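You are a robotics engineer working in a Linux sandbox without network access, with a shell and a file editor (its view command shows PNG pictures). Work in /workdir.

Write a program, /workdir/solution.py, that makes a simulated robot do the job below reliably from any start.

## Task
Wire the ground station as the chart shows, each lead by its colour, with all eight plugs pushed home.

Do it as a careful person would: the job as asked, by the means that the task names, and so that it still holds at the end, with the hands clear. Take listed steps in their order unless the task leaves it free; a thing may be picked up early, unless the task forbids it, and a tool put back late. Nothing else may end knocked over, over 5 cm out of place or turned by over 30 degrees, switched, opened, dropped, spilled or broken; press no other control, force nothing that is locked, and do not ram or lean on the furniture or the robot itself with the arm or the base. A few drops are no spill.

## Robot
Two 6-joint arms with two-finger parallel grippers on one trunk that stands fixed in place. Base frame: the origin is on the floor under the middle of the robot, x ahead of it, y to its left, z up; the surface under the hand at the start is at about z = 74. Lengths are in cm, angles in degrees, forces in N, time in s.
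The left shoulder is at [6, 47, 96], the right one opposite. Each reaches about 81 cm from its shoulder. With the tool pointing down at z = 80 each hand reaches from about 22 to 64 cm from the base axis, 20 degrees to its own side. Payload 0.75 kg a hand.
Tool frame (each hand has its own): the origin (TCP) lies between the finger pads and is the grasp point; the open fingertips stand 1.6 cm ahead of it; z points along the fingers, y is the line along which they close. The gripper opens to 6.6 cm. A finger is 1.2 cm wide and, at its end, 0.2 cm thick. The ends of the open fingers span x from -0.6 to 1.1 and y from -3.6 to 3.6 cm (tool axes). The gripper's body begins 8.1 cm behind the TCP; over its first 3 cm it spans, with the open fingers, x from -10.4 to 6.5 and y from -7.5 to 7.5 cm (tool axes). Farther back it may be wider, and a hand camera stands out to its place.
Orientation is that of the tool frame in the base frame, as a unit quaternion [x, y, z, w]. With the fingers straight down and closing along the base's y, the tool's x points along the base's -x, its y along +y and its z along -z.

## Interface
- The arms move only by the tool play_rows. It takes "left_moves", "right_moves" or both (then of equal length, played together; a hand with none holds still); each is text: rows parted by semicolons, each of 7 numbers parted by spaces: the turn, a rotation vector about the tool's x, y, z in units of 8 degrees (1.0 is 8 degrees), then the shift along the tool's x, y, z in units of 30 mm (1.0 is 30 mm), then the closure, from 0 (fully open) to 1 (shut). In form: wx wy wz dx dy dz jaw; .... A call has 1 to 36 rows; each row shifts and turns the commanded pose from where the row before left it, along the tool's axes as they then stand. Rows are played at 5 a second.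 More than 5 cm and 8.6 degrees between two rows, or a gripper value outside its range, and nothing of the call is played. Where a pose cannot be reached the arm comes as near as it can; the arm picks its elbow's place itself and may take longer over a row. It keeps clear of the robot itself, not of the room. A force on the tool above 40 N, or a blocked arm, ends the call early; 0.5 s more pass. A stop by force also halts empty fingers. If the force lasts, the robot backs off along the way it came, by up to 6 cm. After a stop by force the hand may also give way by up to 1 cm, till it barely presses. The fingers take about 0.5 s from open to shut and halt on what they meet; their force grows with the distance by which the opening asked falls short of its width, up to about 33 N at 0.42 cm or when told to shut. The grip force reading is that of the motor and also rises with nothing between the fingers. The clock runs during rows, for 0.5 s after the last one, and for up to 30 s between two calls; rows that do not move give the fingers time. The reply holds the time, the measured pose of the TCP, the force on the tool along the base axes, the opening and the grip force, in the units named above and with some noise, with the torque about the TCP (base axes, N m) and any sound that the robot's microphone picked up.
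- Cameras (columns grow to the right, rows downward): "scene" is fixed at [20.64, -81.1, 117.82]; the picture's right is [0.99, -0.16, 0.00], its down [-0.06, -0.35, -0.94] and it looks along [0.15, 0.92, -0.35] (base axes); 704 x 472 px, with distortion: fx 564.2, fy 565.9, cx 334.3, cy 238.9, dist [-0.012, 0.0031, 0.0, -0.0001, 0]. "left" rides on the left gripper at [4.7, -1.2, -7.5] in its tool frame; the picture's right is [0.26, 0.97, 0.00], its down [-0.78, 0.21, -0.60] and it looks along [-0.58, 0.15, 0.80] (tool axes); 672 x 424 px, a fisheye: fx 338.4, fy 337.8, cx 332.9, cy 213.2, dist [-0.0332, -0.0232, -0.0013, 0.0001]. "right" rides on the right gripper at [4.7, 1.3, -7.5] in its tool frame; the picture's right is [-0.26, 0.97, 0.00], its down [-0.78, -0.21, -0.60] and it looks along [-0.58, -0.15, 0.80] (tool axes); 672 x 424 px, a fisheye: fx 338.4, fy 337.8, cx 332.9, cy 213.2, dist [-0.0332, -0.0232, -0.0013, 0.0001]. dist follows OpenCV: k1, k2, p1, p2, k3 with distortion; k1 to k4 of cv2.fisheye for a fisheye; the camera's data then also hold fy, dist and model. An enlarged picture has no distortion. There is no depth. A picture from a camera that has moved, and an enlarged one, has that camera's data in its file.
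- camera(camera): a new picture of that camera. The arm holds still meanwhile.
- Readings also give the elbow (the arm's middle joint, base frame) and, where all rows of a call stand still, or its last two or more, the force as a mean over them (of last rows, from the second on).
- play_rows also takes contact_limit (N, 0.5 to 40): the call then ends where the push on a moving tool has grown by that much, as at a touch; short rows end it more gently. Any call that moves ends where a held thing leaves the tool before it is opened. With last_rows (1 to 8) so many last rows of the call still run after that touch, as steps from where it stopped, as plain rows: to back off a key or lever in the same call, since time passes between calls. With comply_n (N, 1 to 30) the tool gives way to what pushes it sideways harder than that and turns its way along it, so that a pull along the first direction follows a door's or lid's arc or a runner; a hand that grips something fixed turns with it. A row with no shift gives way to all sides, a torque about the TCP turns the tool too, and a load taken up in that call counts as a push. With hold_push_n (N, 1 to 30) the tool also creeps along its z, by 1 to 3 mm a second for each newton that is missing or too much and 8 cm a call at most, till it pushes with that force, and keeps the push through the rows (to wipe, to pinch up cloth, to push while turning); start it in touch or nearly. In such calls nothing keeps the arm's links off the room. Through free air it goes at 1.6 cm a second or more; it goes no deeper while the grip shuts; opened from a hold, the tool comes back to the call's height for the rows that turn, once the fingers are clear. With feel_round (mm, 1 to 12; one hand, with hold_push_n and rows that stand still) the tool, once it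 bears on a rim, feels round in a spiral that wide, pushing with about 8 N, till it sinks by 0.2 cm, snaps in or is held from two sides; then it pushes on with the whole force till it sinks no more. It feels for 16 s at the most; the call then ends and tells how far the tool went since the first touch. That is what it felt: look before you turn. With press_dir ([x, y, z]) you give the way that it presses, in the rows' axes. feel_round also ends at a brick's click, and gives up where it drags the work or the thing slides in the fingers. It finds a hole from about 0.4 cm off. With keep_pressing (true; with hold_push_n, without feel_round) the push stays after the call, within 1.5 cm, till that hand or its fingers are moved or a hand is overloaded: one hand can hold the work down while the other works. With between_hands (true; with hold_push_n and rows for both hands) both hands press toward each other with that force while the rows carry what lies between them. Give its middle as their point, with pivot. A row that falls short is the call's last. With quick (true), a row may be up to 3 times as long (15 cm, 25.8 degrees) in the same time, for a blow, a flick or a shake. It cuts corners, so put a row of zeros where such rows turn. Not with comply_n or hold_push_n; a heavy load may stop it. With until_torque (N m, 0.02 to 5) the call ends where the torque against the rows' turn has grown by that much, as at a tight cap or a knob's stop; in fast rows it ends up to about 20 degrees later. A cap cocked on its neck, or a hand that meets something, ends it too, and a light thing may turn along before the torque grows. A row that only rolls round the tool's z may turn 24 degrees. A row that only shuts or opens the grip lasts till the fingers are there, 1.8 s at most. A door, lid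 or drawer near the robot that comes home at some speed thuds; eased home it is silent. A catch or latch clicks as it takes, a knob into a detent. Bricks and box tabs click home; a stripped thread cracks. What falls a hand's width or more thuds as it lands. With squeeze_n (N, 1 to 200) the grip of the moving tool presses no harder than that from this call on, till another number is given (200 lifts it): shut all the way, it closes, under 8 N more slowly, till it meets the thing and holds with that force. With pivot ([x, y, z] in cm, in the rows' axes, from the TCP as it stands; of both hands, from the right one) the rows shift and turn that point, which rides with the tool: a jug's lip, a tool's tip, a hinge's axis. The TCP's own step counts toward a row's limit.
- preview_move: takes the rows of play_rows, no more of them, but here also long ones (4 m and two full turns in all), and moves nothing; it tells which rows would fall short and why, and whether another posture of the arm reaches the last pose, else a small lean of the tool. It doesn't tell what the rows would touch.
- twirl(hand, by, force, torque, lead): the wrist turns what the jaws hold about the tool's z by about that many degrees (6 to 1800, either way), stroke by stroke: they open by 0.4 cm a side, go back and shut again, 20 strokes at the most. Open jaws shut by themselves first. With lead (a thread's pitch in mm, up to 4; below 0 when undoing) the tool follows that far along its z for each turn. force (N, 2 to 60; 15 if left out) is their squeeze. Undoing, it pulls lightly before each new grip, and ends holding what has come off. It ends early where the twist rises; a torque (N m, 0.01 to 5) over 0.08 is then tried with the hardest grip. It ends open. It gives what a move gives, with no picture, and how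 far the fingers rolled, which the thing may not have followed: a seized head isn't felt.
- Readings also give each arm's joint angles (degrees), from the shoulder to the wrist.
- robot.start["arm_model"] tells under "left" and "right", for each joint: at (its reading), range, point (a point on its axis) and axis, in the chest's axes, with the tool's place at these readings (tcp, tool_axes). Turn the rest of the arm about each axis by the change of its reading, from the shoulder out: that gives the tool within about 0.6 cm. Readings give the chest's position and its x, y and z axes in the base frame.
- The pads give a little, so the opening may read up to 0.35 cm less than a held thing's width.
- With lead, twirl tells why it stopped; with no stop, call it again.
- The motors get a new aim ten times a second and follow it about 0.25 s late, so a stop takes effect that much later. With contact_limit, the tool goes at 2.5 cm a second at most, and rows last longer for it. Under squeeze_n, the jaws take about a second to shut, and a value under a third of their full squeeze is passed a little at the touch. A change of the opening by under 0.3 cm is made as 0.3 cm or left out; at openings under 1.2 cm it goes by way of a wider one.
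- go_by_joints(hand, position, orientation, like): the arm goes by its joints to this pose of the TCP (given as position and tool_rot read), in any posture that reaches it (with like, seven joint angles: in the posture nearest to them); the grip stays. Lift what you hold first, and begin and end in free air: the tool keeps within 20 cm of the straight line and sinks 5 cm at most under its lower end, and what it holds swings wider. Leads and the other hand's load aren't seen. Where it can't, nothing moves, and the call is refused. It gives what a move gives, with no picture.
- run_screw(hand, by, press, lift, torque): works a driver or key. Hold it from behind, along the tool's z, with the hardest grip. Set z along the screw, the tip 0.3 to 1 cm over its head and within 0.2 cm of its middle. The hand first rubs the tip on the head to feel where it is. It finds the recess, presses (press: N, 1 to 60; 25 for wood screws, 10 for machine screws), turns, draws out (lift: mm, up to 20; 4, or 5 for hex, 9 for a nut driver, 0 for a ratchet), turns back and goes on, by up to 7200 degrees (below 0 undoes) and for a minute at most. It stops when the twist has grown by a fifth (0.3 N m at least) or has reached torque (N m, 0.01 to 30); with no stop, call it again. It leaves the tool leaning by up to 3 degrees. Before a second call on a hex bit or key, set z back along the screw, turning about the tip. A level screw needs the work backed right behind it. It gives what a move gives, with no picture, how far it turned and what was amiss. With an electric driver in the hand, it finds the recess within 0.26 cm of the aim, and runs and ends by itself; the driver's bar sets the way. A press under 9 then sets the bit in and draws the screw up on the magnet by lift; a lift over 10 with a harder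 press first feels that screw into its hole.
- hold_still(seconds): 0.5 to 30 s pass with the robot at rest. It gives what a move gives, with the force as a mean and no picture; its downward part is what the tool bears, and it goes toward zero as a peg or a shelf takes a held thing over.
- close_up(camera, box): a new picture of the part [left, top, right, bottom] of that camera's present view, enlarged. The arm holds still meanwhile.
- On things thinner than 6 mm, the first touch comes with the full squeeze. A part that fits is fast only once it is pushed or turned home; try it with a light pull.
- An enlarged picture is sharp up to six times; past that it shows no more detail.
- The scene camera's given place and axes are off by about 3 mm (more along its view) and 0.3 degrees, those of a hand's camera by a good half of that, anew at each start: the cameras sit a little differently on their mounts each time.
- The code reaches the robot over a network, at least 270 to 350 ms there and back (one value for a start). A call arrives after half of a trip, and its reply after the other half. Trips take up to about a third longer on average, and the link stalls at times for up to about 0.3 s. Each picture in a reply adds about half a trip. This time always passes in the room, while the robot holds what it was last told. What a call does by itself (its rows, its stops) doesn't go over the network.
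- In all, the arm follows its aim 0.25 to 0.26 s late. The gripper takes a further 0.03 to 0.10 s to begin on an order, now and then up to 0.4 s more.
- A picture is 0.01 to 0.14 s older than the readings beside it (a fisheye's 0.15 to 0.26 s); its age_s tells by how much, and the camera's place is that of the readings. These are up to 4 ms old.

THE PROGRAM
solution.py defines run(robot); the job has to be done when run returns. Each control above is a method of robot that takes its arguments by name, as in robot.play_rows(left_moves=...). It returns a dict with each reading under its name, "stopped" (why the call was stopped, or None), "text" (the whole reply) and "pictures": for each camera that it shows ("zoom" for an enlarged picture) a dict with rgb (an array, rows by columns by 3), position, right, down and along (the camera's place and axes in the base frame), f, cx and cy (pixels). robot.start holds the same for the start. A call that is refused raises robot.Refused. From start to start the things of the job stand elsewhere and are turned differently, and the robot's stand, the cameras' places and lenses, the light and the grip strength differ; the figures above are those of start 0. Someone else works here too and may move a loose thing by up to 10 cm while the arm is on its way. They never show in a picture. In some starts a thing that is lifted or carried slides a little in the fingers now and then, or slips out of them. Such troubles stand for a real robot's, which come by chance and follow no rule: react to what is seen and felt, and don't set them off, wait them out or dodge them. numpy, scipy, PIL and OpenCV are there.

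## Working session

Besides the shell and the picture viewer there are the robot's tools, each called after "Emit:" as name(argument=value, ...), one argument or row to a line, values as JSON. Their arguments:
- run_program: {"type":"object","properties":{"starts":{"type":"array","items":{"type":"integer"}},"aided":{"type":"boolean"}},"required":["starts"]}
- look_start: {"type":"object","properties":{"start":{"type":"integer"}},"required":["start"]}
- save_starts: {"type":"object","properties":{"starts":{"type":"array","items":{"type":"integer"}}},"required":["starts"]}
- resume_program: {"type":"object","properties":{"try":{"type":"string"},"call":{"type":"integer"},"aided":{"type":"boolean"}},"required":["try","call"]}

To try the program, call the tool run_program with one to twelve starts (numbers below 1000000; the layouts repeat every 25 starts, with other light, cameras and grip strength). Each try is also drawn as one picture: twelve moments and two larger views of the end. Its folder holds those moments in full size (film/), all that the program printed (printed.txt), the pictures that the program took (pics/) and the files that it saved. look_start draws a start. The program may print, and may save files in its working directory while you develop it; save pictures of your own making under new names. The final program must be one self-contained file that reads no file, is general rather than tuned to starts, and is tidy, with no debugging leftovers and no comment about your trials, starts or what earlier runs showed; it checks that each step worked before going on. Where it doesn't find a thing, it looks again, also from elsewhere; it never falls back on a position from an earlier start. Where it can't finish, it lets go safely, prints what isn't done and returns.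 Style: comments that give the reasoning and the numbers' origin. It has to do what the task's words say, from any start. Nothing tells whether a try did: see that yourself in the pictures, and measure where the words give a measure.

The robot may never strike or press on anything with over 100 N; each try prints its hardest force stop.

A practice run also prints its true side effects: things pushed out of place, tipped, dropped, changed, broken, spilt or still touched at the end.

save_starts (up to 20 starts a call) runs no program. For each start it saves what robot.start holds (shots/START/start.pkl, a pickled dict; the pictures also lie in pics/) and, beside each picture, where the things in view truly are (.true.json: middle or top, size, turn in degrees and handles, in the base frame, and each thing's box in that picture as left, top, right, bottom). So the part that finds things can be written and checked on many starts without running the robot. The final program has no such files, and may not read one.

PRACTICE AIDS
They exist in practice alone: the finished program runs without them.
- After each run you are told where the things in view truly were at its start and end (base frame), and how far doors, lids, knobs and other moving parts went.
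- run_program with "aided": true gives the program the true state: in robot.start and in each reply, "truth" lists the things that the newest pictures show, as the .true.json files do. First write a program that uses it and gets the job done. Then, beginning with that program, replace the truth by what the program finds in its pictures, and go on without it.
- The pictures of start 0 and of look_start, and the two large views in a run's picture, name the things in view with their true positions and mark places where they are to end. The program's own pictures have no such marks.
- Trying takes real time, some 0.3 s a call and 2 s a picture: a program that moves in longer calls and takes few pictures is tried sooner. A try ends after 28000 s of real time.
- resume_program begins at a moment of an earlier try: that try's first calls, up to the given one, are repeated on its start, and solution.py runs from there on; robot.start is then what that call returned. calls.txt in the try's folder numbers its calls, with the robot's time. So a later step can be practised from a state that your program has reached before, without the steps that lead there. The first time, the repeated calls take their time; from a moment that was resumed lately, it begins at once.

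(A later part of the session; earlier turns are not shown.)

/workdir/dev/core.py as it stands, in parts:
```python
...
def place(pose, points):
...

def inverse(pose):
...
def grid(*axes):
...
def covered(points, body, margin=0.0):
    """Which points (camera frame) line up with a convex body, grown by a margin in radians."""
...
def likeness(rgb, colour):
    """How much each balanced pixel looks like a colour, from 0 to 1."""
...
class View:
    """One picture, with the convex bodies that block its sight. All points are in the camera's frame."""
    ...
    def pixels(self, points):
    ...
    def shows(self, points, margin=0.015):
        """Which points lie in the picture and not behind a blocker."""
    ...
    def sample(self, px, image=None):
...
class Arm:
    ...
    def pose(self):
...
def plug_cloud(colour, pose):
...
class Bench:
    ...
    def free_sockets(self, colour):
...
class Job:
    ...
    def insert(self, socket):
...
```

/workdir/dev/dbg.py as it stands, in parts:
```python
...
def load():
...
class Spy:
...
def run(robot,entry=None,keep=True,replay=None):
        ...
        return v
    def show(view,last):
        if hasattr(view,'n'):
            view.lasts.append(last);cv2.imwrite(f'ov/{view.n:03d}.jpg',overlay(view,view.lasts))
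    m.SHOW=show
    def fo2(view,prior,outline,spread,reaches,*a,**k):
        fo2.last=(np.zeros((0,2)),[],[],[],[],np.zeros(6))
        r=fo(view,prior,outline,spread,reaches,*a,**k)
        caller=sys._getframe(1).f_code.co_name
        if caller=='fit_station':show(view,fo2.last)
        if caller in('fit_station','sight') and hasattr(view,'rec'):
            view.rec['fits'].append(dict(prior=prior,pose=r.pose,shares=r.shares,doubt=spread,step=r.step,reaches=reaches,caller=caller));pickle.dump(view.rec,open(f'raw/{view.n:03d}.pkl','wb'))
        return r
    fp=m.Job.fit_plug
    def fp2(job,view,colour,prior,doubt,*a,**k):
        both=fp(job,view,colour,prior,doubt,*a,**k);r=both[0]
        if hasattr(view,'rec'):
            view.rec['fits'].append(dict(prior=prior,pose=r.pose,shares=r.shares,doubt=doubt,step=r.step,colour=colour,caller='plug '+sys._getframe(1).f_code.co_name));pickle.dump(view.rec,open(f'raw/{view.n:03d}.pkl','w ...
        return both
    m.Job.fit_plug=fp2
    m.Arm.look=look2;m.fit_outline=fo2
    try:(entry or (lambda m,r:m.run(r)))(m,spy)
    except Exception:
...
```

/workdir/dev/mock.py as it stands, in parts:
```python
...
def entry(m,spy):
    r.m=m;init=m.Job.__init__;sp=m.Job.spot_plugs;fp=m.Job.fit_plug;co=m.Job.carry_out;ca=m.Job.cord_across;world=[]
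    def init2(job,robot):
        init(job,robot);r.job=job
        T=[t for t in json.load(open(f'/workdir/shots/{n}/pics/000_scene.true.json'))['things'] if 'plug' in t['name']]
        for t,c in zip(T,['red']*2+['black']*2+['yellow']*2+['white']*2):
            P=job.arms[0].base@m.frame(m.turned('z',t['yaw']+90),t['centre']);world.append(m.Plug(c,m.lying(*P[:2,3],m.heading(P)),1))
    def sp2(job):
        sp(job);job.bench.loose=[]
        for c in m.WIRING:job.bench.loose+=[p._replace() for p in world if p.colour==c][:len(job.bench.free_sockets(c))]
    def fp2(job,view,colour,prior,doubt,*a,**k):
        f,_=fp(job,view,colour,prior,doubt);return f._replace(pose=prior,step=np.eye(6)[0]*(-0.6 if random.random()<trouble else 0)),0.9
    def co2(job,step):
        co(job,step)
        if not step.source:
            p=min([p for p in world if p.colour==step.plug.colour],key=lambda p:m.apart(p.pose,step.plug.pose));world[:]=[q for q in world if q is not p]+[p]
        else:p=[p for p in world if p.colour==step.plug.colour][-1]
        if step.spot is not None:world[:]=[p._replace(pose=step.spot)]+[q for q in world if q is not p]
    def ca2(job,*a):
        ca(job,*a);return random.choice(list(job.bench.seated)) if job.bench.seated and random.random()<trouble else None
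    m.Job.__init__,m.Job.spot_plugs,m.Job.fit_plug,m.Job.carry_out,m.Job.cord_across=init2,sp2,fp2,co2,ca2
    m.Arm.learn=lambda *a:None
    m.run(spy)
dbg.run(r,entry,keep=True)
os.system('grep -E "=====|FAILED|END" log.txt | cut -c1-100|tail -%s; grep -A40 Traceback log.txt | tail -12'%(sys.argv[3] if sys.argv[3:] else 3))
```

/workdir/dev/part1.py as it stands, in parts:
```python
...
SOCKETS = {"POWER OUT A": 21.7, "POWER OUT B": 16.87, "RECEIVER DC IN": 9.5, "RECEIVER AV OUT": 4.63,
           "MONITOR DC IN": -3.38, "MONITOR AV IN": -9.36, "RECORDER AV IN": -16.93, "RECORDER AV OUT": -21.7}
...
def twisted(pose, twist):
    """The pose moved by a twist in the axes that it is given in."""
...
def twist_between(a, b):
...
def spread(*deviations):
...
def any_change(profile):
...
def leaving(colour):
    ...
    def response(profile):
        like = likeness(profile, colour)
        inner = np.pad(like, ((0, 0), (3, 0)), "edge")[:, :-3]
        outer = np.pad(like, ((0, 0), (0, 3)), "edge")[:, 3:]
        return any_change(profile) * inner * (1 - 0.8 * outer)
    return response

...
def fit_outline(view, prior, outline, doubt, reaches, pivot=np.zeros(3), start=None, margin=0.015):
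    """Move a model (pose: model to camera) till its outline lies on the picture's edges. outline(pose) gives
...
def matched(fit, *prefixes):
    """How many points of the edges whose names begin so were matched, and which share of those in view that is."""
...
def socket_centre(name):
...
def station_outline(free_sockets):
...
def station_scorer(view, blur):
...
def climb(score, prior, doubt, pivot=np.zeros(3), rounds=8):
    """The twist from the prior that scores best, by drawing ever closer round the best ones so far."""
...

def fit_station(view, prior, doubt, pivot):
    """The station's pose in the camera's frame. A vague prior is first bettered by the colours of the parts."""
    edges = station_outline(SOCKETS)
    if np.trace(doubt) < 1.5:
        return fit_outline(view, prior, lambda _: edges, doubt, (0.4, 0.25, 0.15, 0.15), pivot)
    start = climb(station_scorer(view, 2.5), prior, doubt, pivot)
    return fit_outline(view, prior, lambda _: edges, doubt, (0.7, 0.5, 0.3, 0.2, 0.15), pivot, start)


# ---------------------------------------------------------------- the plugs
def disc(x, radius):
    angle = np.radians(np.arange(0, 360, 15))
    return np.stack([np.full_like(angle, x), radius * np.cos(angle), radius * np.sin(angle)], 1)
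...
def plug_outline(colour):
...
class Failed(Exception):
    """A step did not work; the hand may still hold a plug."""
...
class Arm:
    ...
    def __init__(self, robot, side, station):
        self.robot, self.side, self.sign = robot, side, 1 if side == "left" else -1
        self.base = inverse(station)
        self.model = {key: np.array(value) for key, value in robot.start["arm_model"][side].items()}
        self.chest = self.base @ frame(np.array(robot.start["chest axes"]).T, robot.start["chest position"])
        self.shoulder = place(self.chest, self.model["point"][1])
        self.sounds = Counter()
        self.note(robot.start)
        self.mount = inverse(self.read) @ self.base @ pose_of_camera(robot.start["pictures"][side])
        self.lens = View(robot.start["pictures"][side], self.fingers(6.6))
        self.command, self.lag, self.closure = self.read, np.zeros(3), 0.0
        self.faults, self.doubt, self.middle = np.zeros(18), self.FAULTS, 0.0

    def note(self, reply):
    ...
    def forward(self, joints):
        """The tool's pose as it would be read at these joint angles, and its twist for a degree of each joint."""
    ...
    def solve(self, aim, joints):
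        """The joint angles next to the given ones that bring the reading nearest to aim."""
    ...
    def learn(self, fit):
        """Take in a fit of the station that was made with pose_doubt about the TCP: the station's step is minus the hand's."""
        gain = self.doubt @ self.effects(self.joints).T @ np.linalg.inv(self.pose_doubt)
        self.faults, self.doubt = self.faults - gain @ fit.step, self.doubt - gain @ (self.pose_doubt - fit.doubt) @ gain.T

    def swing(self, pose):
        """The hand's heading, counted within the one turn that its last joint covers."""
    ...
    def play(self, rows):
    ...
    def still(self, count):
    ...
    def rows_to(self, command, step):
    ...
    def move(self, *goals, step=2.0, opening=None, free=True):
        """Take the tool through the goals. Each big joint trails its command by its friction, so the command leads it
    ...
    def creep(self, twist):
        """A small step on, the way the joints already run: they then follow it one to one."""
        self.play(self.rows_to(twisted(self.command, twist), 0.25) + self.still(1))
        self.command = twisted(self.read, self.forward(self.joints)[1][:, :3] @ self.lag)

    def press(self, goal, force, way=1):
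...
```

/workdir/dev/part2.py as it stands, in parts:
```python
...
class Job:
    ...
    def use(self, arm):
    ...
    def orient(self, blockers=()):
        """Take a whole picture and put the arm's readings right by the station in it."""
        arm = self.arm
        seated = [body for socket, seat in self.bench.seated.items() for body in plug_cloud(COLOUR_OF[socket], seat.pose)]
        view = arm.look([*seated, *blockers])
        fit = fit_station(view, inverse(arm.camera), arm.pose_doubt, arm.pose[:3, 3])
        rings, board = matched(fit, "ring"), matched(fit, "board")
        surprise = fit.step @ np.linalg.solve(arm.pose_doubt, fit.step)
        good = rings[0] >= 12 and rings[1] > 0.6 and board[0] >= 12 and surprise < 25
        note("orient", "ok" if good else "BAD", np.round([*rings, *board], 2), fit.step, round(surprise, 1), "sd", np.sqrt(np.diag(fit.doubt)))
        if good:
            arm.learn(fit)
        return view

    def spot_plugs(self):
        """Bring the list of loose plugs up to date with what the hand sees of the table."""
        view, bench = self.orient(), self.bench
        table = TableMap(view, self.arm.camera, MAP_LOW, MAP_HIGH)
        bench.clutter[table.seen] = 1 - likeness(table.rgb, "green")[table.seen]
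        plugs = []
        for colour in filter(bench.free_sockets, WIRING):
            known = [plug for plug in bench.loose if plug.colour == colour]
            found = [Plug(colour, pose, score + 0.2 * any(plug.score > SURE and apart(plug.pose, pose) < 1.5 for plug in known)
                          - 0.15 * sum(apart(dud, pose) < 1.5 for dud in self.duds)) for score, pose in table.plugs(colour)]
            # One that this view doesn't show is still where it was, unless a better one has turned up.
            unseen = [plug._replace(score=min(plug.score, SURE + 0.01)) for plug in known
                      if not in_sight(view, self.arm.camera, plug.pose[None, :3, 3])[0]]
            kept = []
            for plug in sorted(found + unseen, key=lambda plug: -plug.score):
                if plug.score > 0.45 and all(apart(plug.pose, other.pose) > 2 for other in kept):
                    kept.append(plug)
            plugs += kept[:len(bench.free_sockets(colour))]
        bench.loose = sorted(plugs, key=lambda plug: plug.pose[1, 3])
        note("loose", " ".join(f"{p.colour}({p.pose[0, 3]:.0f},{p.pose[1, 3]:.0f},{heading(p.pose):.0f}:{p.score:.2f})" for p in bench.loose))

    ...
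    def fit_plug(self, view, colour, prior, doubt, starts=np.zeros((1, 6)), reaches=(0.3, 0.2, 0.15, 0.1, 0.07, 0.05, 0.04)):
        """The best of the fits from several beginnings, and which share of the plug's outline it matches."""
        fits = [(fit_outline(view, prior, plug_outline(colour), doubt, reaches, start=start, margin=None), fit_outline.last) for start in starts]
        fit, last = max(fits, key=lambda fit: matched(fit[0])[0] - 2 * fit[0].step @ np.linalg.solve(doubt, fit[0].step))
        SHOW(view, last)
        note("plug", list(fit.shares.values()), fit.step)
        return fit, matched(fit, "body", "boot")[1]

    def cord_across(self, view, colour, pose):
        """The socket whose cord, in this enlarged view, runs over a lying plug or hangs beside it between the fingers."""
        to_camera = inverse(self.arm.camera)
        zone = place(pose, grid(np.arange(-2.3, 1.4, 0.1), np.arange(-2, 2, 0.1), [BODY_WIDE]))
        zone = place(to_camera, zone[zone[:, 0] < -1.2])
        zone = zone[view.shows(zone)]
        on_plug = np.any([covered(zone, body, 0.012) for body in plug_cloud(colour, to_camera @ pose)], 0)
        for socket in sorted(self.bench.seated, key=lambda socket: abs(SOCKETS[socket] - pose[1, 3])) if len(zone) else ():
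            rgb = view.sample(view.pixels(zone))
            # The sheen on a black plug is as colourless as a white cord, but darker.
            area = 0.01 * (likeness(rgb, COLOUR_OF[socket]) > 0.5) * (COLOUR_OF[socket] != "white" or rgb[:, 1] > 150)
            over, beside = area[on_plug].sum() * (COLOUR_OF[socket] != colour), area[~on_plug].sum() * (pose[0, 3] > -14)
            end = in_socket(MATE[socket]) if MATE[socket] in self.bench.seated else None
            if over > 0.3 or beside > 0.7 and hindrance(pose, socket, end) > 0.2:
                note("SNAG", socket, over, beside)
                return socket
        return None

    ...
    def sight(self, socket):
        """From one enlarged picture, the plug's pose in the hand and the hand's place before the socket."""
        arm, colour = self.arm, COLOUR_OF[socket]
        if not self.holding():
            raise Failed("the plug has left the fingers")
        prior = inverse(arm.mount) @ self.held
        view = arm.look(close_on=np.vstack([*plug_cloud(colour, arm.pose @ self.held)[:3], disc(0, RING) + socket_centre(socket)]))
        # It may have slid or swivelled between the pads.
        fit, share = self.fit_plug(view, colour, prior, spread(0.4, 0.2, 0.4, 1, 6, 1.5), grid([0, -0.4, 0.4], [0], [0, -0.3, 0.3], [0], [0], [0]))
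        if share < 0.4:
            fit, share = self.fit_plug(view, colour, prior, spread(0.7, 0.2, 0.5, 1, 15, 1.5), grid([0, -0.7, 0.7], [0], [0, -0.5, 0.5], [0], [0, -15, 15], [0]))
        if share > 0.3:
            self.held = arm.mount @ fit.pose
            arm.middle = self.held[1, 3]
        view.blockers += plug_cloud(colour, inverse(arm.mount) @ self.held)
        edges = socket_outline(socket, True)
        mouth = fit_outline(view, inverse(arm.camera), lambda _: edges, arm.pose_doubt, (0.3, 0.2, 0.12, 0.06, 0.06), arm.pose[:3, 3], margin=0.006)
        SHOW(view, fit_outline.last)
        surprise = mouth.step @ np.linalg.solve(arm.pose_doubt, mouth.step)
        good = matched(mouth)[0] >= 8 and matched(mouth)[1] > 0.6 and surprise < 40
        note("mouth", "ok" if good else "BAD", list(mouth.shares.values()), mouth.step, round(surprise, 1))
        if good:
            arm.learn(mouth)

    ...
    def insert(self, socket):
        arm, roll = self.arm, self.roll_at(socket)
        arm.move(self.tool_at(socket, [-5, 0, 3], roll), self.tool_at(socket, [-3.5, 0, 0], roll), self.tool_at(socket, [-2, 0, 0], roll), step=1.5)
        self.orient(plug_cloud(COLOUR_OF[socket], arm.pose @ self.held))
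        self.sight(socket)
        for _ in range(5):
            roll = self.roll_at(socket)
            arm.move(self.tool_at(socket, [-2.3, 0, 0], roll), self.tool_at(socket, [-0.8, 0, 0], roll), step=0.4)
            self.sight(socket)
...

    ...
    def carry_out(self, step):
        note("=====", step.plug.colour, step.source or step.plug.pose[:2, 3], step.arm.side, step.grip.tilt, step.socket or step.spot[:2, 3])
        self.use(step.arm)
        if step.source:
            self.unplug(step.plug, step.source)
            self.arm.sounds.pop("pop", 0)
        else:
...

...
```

```bash
cd /workdir && grep -H SNAG runs/01[78]_start*/log.txt | sed -E 's/runs.//; s/.log.txt//' | cut -c1-90; rm -f pics/a.png; python dev/pick.py 018_start30 159,161 560 2
```

```text
017_start18:[158] SNAG POWER OUT A 0.32000000000000006 0.7300000000000001
017_start21:[321] SNAG RECEIVER DC IN 0.46 0.6
017_start7:[274] SNAG RECEIVER DC IN 1.3399999999999999 0.0
017_start7:[338] SNAG MONITOR AV IN 0.56 0.0
017_start7:[412] SNAG POWER OUT B 0.8 0.0
018_start27:[235] SNAG MONITOR DC IN 0.31 0.79
018_start27:[264] SNAG MONITOR DC IN 0.31 2.4
018_start30:[161] SNAG POWER OUT A 0.3600000000000001 1.1099999999999999
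```

View /workdir/pics/a.png

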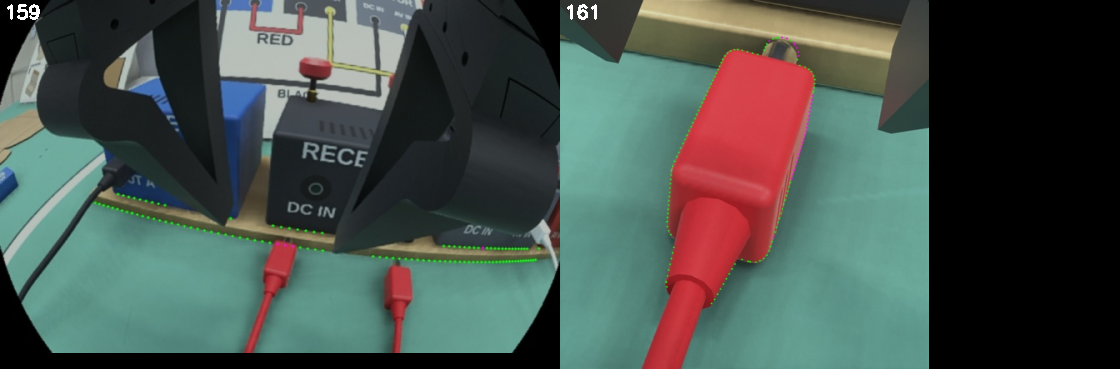

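```bash
cd /workdir && cat > dev/t_over.py <<'E'
import sys,glob,pickle,re;sys.path.insert(0,'/workdir/dev')
import dbg,numpy as np,cv2
m=dbg.load()
def view_of(r):
    p=dict(r['pic']);p['rgb']=cv2.imdecode(p['rgb'],1);return m.View(p,r['blockers'])
N=0
for f in sorted(glob.glob('/workdir/runs/01[5678]_start*/raw/*.pkl')):
    r=pickle.load(open(f,'rb'));F=[F for F in r['fits'] if F['caller'] in('plug aim_at','plug grasp')]
    if not F:continue
    F=F[0];v=view_of(r);c=F['colour'];pose=r['camera']@F['pose']
    if pose[2,3]>3:continue
    N+=1;tc=m.inverse(r['camera'])
    zone=m.place(pose,m.grid(np.arange(-2.3,1.4,.1),np.arange(-2,2,.1),[.7]));zone=m.place(tc,zone[zone[:,0]<-1.2]);zone=zone[v.shows(zone)]
    if not len(zone):continue
    cl=m.plug_cloud(c,tc@pose);old=np.any([m.covered(zone,b,.012) for b in cl],0);new=np.any([m.covered(zone,b,-.012) for b in cl[:2]],0)
    rgb=v.sample(v.pixels(zone))
    for k in m.WIRING:
        if k==c:continue
        area=.01*(m.likeness(rgb,k)>.5)*(k!='white' or rgb[:,1]>150)
        if area[old].sum()>.25 or area[new].sum()>.08:print(f.split('/')[3],f[-7:-4],c,k,'old %.2f new %.2f'%(area[old].sum(),area[new].sum()))
print(N)
E
python dev/t_over.py
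```

```text
015_start0 200 black white old 0.53 new 0.00
015_start0 276 yellow black old 0.32 new 0.00
015_start1 224 red black old 0.38 new 0.11
015_start1 224 red yellow old 1.28 new 0.92
017_start11 073 yellow black old 0.20 new 0.09
017_start11 104 white black old 0.38 new 0.00
017_start11 135 yellow black old 0.29 new 0.04
017_start18 158 red black old 0.39 new 0.00
017_start21 321 black red old 0.39 new 0.15
017_start7 274 black red old 1.35 new 1.06
017_start7 338 black red old 0.80 new 0.42
017_start7 338 black yellow old 0.74 new 0.13
017_start7 412 black red old 0.82 new 0.12
017_start7 464 black red old 1.17 new 0.44
018_start27 235 red black old 0.31 new 0.00
018_start27 264 red black old 0.30 new 0.00
018_start29 198 black white old 0.09 new 0.09
018_start30 161 red black old 0.36 new 0.00
018_start40 136 yellow black old 0.12 new 0.09
018_start40 199 yellow black old 0.43 new 0.12
018_start7 246 yellow black old 0.24 new 0.15
018_start7 303 yellow black old 0.22 new 0.17
275
```

```bash
cd /workdir && python - <<'E'
p='/workdir/dev/part1.py';s=open(p).read()
def rep(a,b):
    global s
    assert s.count(a)==1,(s.count(a),a);s=s.replace(a,b)
rep('''        return any_change(profile) * inner * (1 - 0.8 * outer)
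''','''        # A black plug may stand before a case that is nearly as dark.
        return any_change(profile) * inner * (1 - (0.5 if colour == "black" else 0.8) * outer)
''')
old=s[s.index('def fit_station('):s.index('# ---------------------------------------------------------------- the plugs')]
rep(old,'''def fit_station(view, prior, doubt, pivot):
    """The station's pose in the camera's frame: the best of a near search, a wide one and one led by the colours."""
    edges, fits = station_outline(SOCKETS), []
    for reaches, by_colours in (((0.4, 0.25), False), ((1.2, 0.9, 0.7, 0.5, 0.3), False), ((0.7, 0.5, 0.3), True)):
        start = climb(station_scorer(view, 2.5), prior, doubt, pivot) if by_colours else None
        fits.append(fit_outline(view, prior, lambda _: edges, doubt, (*reaches, 0.2, 0.15), pivot, start))
        if matched(fits[-1])[1] > 0.85:
            break
    return max(fits, key=lambda fit: matched(fit)[0])


''')
rep('''        self.play(self.rows_to(twisted(self.command, twist), 0.25) + self.still(1))
        self.command = twisted(self.read, self.forward(self.joints)[1][:, :3] @ self.lag)
''','''        before = self.read
        self.play(self.rows_to(twisted(self.command, twist), 0.25) + self.still(1))
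        if twist_between(before, self.read)[0] > twist[0] / 2:
            self.command = twisted(self.read, self.forward(self.joints)[1][:, :3] @ self.lag)
''')
rep('''        self.faults, self.doubt, self.middle = np.zeros(18), self.FAULTS, 0.0
''','''        self.faults, self.doubt, self.oriented, self.middle = np.zeros(18), self.FAULTS, False, 0.0
''')
rep('''        self.faults, self.doubt = self.faults - gain @ fit.step, self.doubt - gain @ (self.pose_doubt - fit.doubt) @ gain.T
''','''        self.faults, self.doubt = self.faults - gain @ fit.step, self.doubt - gain @ (self.pose_doubt - fit.doubt) @ gain.T
        self.oriented = True
''')
open(p,'w').write(s)

p='/workdir/dev/part2.py';s=open(p).read()
rep('''    def spot_plugs(self):
''','''    def take_bearings(self):
        """An arm is first put right from high up, where its camera sees most of the sockets."""
        arm, sockets = self.arm, np.array([socket_centre(socket) for socket in SOCKETS])
        poses = [pose for owner, pose, _ in self.lookouts if owner is arm]
        for pose in sorted(poses, key=lambda pose: -arm.lens.shows(place(inverse(pose @ arm.mount), sockets), 0.1).sum())[:5]:
            if not arm.oriented:
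                arm.move(pose, step=2.8, opening=6.6)
                self.orient()

    def spot_plugs(self):
''')
rep('''        self.use(step.arm)
        if step.source:
''','''        self.use(step.arm)
        self.take_bearings()
        if step.source:
''')
rep('''        fits = [(fit_outline(view, prior, plug_outline(colour), doubt, reaches, start=start, margin=None), fit_outline.last) for start in starts]
        fit, last = max(fits, key=lambda fit: matched(fit[0])[0] - 2 * fit[0].step @ np.linalg.solve(doubt, fit[0].step))
        SHOW(view, last)
''','''        fits = [fit_outline(view, prior, plug_outline(colour), doubt, reaches, start=start, margin=None) for start in starts]
        fit = max(fits, key=lambda fit: matched(fit)[0] - 2 * fit.step @ np.linalg.solve(doubt, fit.step))
        SHOW(view, fit)
''')
rep('''        SHOW(view, fit_outline.last)
''','''        SHOW(view, mouth)
''')
rep('''        on_plug = np.any([covered(zone, body, 0.012) for body in plug_cloud(colour, to_camera @ pose)], 0)
''','''        parts = plug_cloud(colour, to_camera @ pose)
        # The pin and the blurred outline pass for black or white, so they count on neither side.
        on_plug = np.any([covered(zone, part, -0.012) for part in parts[:2]], 0)
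        off_plug = ~np.any([covered(zone, part, 0.012) for part in parts], 0)
''')
rep('area[~on_plug].sum()','area[off_plug].sum()')
rep('if over > 0.3 or beside','if over > 0.2 or beside')
rep('''        if share < 0.4:
            fit, share = self.fit_plug(view, colour, prior, spread(0.7, 0.2, 0.5, 1, 15, 1.5), grid([0, -0.7, 0.7], [0], [0, -0.5, 0.5], [0], [0, -15, 15], [0]))
''','''        if share < 0.45:
            wider = self.fit_plug(view, colour, prior, spread(0.7, 0.2, 0.5, 1, 15, 1.5), grid([0, -0.7, 0.7], [0], [0, -0.5, 0.5], [0], [0, -15, 15], [0]))
            if wider[1] > share + 0.08:
                fit, share = wider
''')
rep('''        if good:
            arm.learn(mouth)
''','''        if good:
            arm.learn(mouth)
        return good
''')
rep('''        """From one enlarged picture, the plug's pose in the hand and the hand's place before the socket."""
''','''        """From one enlarged picture, the plug's pose in the hand and the hand's place before the socket.
        Tells whether the socket was made out."""
''')
rep('''        self.sight(socket)
        for _ in range(5):
''','''        sighted = self.sight(socket)
        for _ in range(5):
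''')
rep('''            self.sight(socket)
            turn =''','''            sighted |= self.sight(socket)
            if not sighted:
                arm.doubt, arm.oriented = arm.doubt + arm.FAULTS / 4, False
                raise Failed("the socket is not where it should be")
            turn =''')
open(p,'w').write(s)

p='/workdir/dev/dbg.py';s=open(p).read()
rep('''    def show(view,last):
        if hasattr(view,'n'):
''','''    lasts={}
    def show(view,last):
        if isinstance(last,m.Fit):last=lasts[id(last)]
        if hasattr(view,'n'):
''')
rep('''        if caller=='fit_station':show(view,fo2.last)
        if caller in('fit_station','sight') and''','''        lasts[id(r)]=fo2.last
        if caller in('fit_station','sight') and''')
rep('''    fp=m.Job.fit_plug
''','''    fs=m.fit_station
    def fs2(view,*a):
        r=fs(view,*a);show(view,r);return r
    m.fit_station=fs2
    fp=m.Job.fit_plug
''')
open(p,'w').write(s)
E
cat dev/t_st2.py
```

```text
import sys;sys.path.insert(0,'/workdir/dev')
import dbg,pickle,numpy as np,time
m=dbg.load();m.SHOW=lambda *a:None
class R:Refused=Exception
for n in range(25):
    st=pickle.load(open(f'/workdir/shots/{n}/start.pkl','rb'));out=[]
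    for cam in ('scene','right','left'):
        job=m.Job.__new__(m.Job);job.station_pictures=lambda:[st['pictures'][cam]];log=[];m.note=lambda *a:log.append(a)
        try:job.find_station();ok=''
        except m.Failed:ok='NO'
        a=log[0];out.append(f"{cam[0]} {a[1][:2].round(1)} {a[2]} {a[3][0]}/{a[3][1]:.2f} {a[4][0]}/{a[4][1]:.2f} {ok}")
    print(n,' | '.join(out))
```

```bash
cd /workdir && python - <<'E'
p='dev/mock.py';s=open(p).read()
s=s.replace("""        for c in m.WIRING:job.bench.loose+=[p._replace() for p in world if p.colour==c][:len(job.bench.free_sockets(c))]
""","""        for c in m.WIRING:job.bench.loose+=[p._replace() for p in world if p.colour==c][:len(job.bench.free_sockets(c))]
        if trouble and len(job.bench.seated)>=3 and not job.bench.hoists:job.bench.loose=job.bench.loose[1:]
""").replace("m.Arm.learn=lambda *a:None","m.Arm.learn=lambda a,f:setattr(a,'oriented',True);si=m.Job.sight\n    m.Job.sight=lambda j,s:(si(j,s),setattr(j.arm,'oriented',True),random.random()>2*trouble)[2]").replace('=====|FAILED|END','=====|FAILED|END|HOIST')
open(p,'w').write(s)
E
(python dev/t_st2.py | cut -d'|' -f1 | tr '\n' ';' ; timeout 500 python dev/mock.py 1 0 3) & timeout 550 python dev/mock.py 3 0.07 25; wait
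```

```text
0 s [50.5 -5.9] 0.1 272/0.97 192/0.97  ;1 s [46.1  0.5] 0.3 199/0.71 188/0.95  ;2 s [51.5 -5.6] -0.1 280/1.00 185/0.93  ;3 s [50.1 -5.3] -0.1 280/1.00 191/0.96  ;4 s [50.3 -5.3] -0.3 278/0.99 187/0.94  ;5 s [50.3 -5.7] -0.1 280/1.00 180/0.91  ;6 s [55.4 -0.2] 0.1 280/1.00 185/0.93  ;7 s [ 55.6 -15.7] -0.2 280/1.00 190/0.96  ;8 s [46.3 -5. ] -0.1 280/1.00 185/0.93  ;9 s [ 49.9 -14.9] 0.2 278/0.99 190/0.96  ;10 s [50.8 -5.6] -0.3 276/0.99 184/0.93  ;11 s [49.9 -5.1] -0.1 242/0.86 170/0.86  ;12 s [50.5 -5.8] 0.0 240/0.86 175/0.88  ;13 s [ 50.4 -10.2] -0.4 280/1.00 187/0.94  ;14 s [50.9 -9.7] -0.0 250/0.89 175/0.88  ;15 s [51.1 -4.8] -0.1 280/1.00 191/0.96  ;16 s [51.2 -4.9] -0.2 265/0.95 186/0.94  ;17 s [50.2 -5.3] -0.0 258/0.92 185/0.93  ;18 s [ 54.4 -15.3] 0.2 280/1.00 193/0.97  ;19 s [ 51.1 -11.2] 0.2 190/0.68 137/0.69  ;20 s [50.1 -5.1] 0.1 280/1.00 187/0.94  ;21 s [50.4 -4.6] 0.0 280/1.00 185/0.93  ;22 s [ 50.7 -15.7] 0.2 269/0.96 176/0.89  ;23 s [50.1 -5.6] 0.1 280/1.00 187/0.94  ;24 s [50.7 -5.7] -0.3 243/0.87 126/0.64  ;[3] ===== black [-10.78  20.25] left 15 POWER OUT A
[33] ===== black [-14.67  14.24] left 25 [-19.   6.]
[47] ===== red [-6.76  8.36] left 25 POWER OUT B
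[75] ===== red [-4.54  1.56] right 25 RECEIVER DC IN
[119] ===== red RECEIVER DC IN right 25 RECEIVER DC IN
[148] ===== yellow [ -5.72 -11.04] right 25 RECEIVER AV OUT
[186] ===== black POWER OUT A left 15 [-15.  21.]
[191] FAILED mock stop
[209] ===== white [-11.9  -16.15] right 25 MONITOR AV IN
[239] ===== white [-13.69 -23.16] right 15 RECORDER AV OUT
[270] ===== yellow [-6.43 -3.84] right 25 RECORDER AV IN
[294] ===== black [-19.   6.] right 25 MONITOR DC IN
[301] FAILED mock stop
[313] ===== yellow RECEIVER AV OUT right 25 RECEIVER AV OUT
[363] ===== black [-19.   6.] right 15 MONITOR DC IN
[411] END 8
[216] ===== black [-7.12 21.85] left 15 POWER OUT A
[243] ===== black [-19.   6.] right 25 MONITOR DC IN
[294] END 8
```

```bash
cd /workdir && sed -i "s/for cam in ('scene','right','left'):/for cam in sys.argv[1:]:/" dev/t_st2.py && (VER=_v5 python dev/t_st2.py scene > /tmp/s5 & python dev/t_st2.py right left > /tmp/s6; wait); cat /tmp/s5 | tr '\n' ';'; echo; cat /tmp/s6
```

```text
0 s [50.5 -5.9] 0.1 272/0.97 192/0.97 ;1 s [46.1  0.5] 0.3 199/0.71 188/0.95 ;2 s [51.5 -5.6] -0.1 280/1.00 186/0.94 ;3 s [50.1 -5.3] -0.1 278/0.99 191/0.96 ;4 s [50.3 -5.3] -0.3 280/1.00 187/0.94 ;5 s [50.3 -5.7] -0.1 280/1.00 179/0.90 ;6 s [55.4 -0.2] 0.1 278/0.99 187/0.94 ;7 s [ 55.6 -15.7] -0.2 280/1.00 190/0.96 ;8 s [46.3 -5. ] -0.1 280/1.00 185/0.93 ;9 s [ 49.9 -14.9] 0.2 279/1.00 190/0.96 ;10 s [50.8 -5.6] -0.3 278/0.99 184/0.93 ;11 s [49.9 -5.1] -0.1 243/0.87 169/0.85 ;12 s [50.5 -5.8] 0.0 240/0.86 175/0.88 ;13 s [ 50.4 -10.2] -0.4 280/1.00 187/0.94 ;14 s [50.9 -9.7] -0.0 249/0.89 173/0.87 ;15 s [51.1 -4.8] -0.1 280/1.00 191/0.96 ;16 s [51.2 -4.9] -0.2 262/0.94 186/0.94 ;17 s [50.2 -5.3] -0.0 258/0.92 185/0.93 ;18 s [ 54.4 -15.3] 0.2 280/1.00 193/0.97 ;19 s [ 51.1 -11.2] 0.2 190/0.68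 137/0.69 ;20 s [50.1 -5.1] 0.1 280/1.00 185/0.93 ;21 s [50.4 -4.6] 0.0 280/1.00 185/0.93 ;22 s [ 50.7 -15.7] 0.2 270/0.96 176/0.89 ;23 s [50.1 -5.6] 0.1 280/1.00 187/0.94 ;24 s [50.7 -5.7] -0.3 243/0.87 125/0.63 ;
0 r [51.8 -4.8] -1.1 160/0.57 104/0.53  | l [48.2 -7.6] -2.9 200/0.71 158/0.80 
1 r [46.6 -2.4] 1.6 168/0.60 119/0.60  | l [45.8 -0.6] -1.6 214/0.76 172/0.87 
2 r [50.1 -9.4] -1.2 158/0.56 110/0.56  | l [52.5 -6.7] 1.3 80/0.29 97/0.49 NO
3 r [49.2 -6. ] 1.9 200/0.71 141/0.71  | l [49.2 -5.7] 0.3 131/0.47 137/0.69 
4 r [49.6 -5.6] -0.7 200/0.71 150/0.76  | l [48.6 -7.4] -1.9 77/0.28 40/0.20 NO
5 r [46.1 -3.9] 4.9 86/0.31 27/0.14 NO | l [51.4 -3.8] 0.7 98/0.35 41/0.21 NO
6 r [53.8 -1.3] 2.8 160/0.57 101/0.51  | l [55.5 -0.2] -0.6 120/0.43 93/0.47 NO
7 r [ 54.4 -17.2] 1.0 160/0.57 103/0.52  | l [ 49.6 -17.8] -7.8 53/0.19 37/0.19 NO
8 r [43.7 -3.8] 1.3 240/0.86 183/0.92  | l [46.2 -5.1] -4.0 193/0.71 151/0.77 
9 r [ 49.3 -16.4] 2.0 240/1.00 182/1.00  | l [ 47.7 -15.9] -7.6 48/0.17 34/0.17 NO
10 r [49.5 -5.2] 1.6 200/0.71 153/0.77  | l [50.7 -3.8] -5.0 84/0.30 26/0.13 NO
11 r [49.4 -4.7] 2.6 160/0.57 109/0.55  | l [49.8 -4.1] 3.7 129/0.46 100/0.51 NO
12 r [49.2 -3. ] 2.1 121/0.43 72/0.36 NO | l [46.  -4.4] -4.9 66/0.24 17/0.09 NO
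13 r [ 51.1 -11.2] -2.0 226/0.81 178/0.90  | l [ 48.3 -12. ] -3.7 80/0.29 96/0.48 NO
14 r [ 50.  -10.7] -1.9 220/0.95 172/1.00  | l [ 45.7 -11.2] 1.1 73/0.28 86/0.45 NO
15 r [49.  -6.3] 0.0 200/0.71 152/0.77  | l [51.7 -5.6] -3.5 78/0.28 32/0.16 NO
16 r [49.5 -6.7] 2.3 159/0.57 102/0.52  | l [47.3 -5. ] -7.7 73/0.26 19/0.10 NO
17 r [49.6 -2.6] 1.8 175/0.62 146/0.74  | l [51.6 -6.6] -3.6 107/0.38 103/0.52 NO
18 r [ 53.5 -17.1] 4.5 151/0.54 82/0.41 NO | l [ 53.6 -13. ] -15.2 61/0.23 11/0.06 NO
19 r [49.6 -9.5] 1.5 199/0.71 165/0.84  | l [ 50.  -10.7] -3.2 138/0.49 138/0.70 
20 r [47.2 -5. ] 1.5 240/0.86 161/0.81  | l [48.3 -6.7] -3.7 86/0.31 40/0.20 NO
21 r [53.2 -7.5] -2.1 212/0.76 128/0.65  | l [44.2 -4.4] -5.8 53/0.19 18/0.09 NO
22 r [ 48.9 -17.6] 4.1 190/0.68 130/0.66  | l [ 50.8 -15.1] -1.5 81/0.34 96/0.53 NO
23 r [50.  -4.6] 0.3 160/0.57 125/0.63  | l [49.6 -3.6] -3.4 84/0.30 55/0.28 NO
24 r [48.7 -3.7] 2.4 159/0.57 132/0.67  | l [51.2 -6.3] -1.9 145/0.52 125/0.63 
```

```bash
cd /workdir && cat > solution.py <<'E'
import sys; sys.path.insert(0,'/workdir/dev')
import dbg
def run(robot): dbg.run(robot)
E
cp dev/part1.py dev/part1_v6.py; cp dev/part2.py dev/part2_v6.py; df -h /workdir | tail -1
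```

```text
/dev/vda        252G  6.1G   76G   8% /
```

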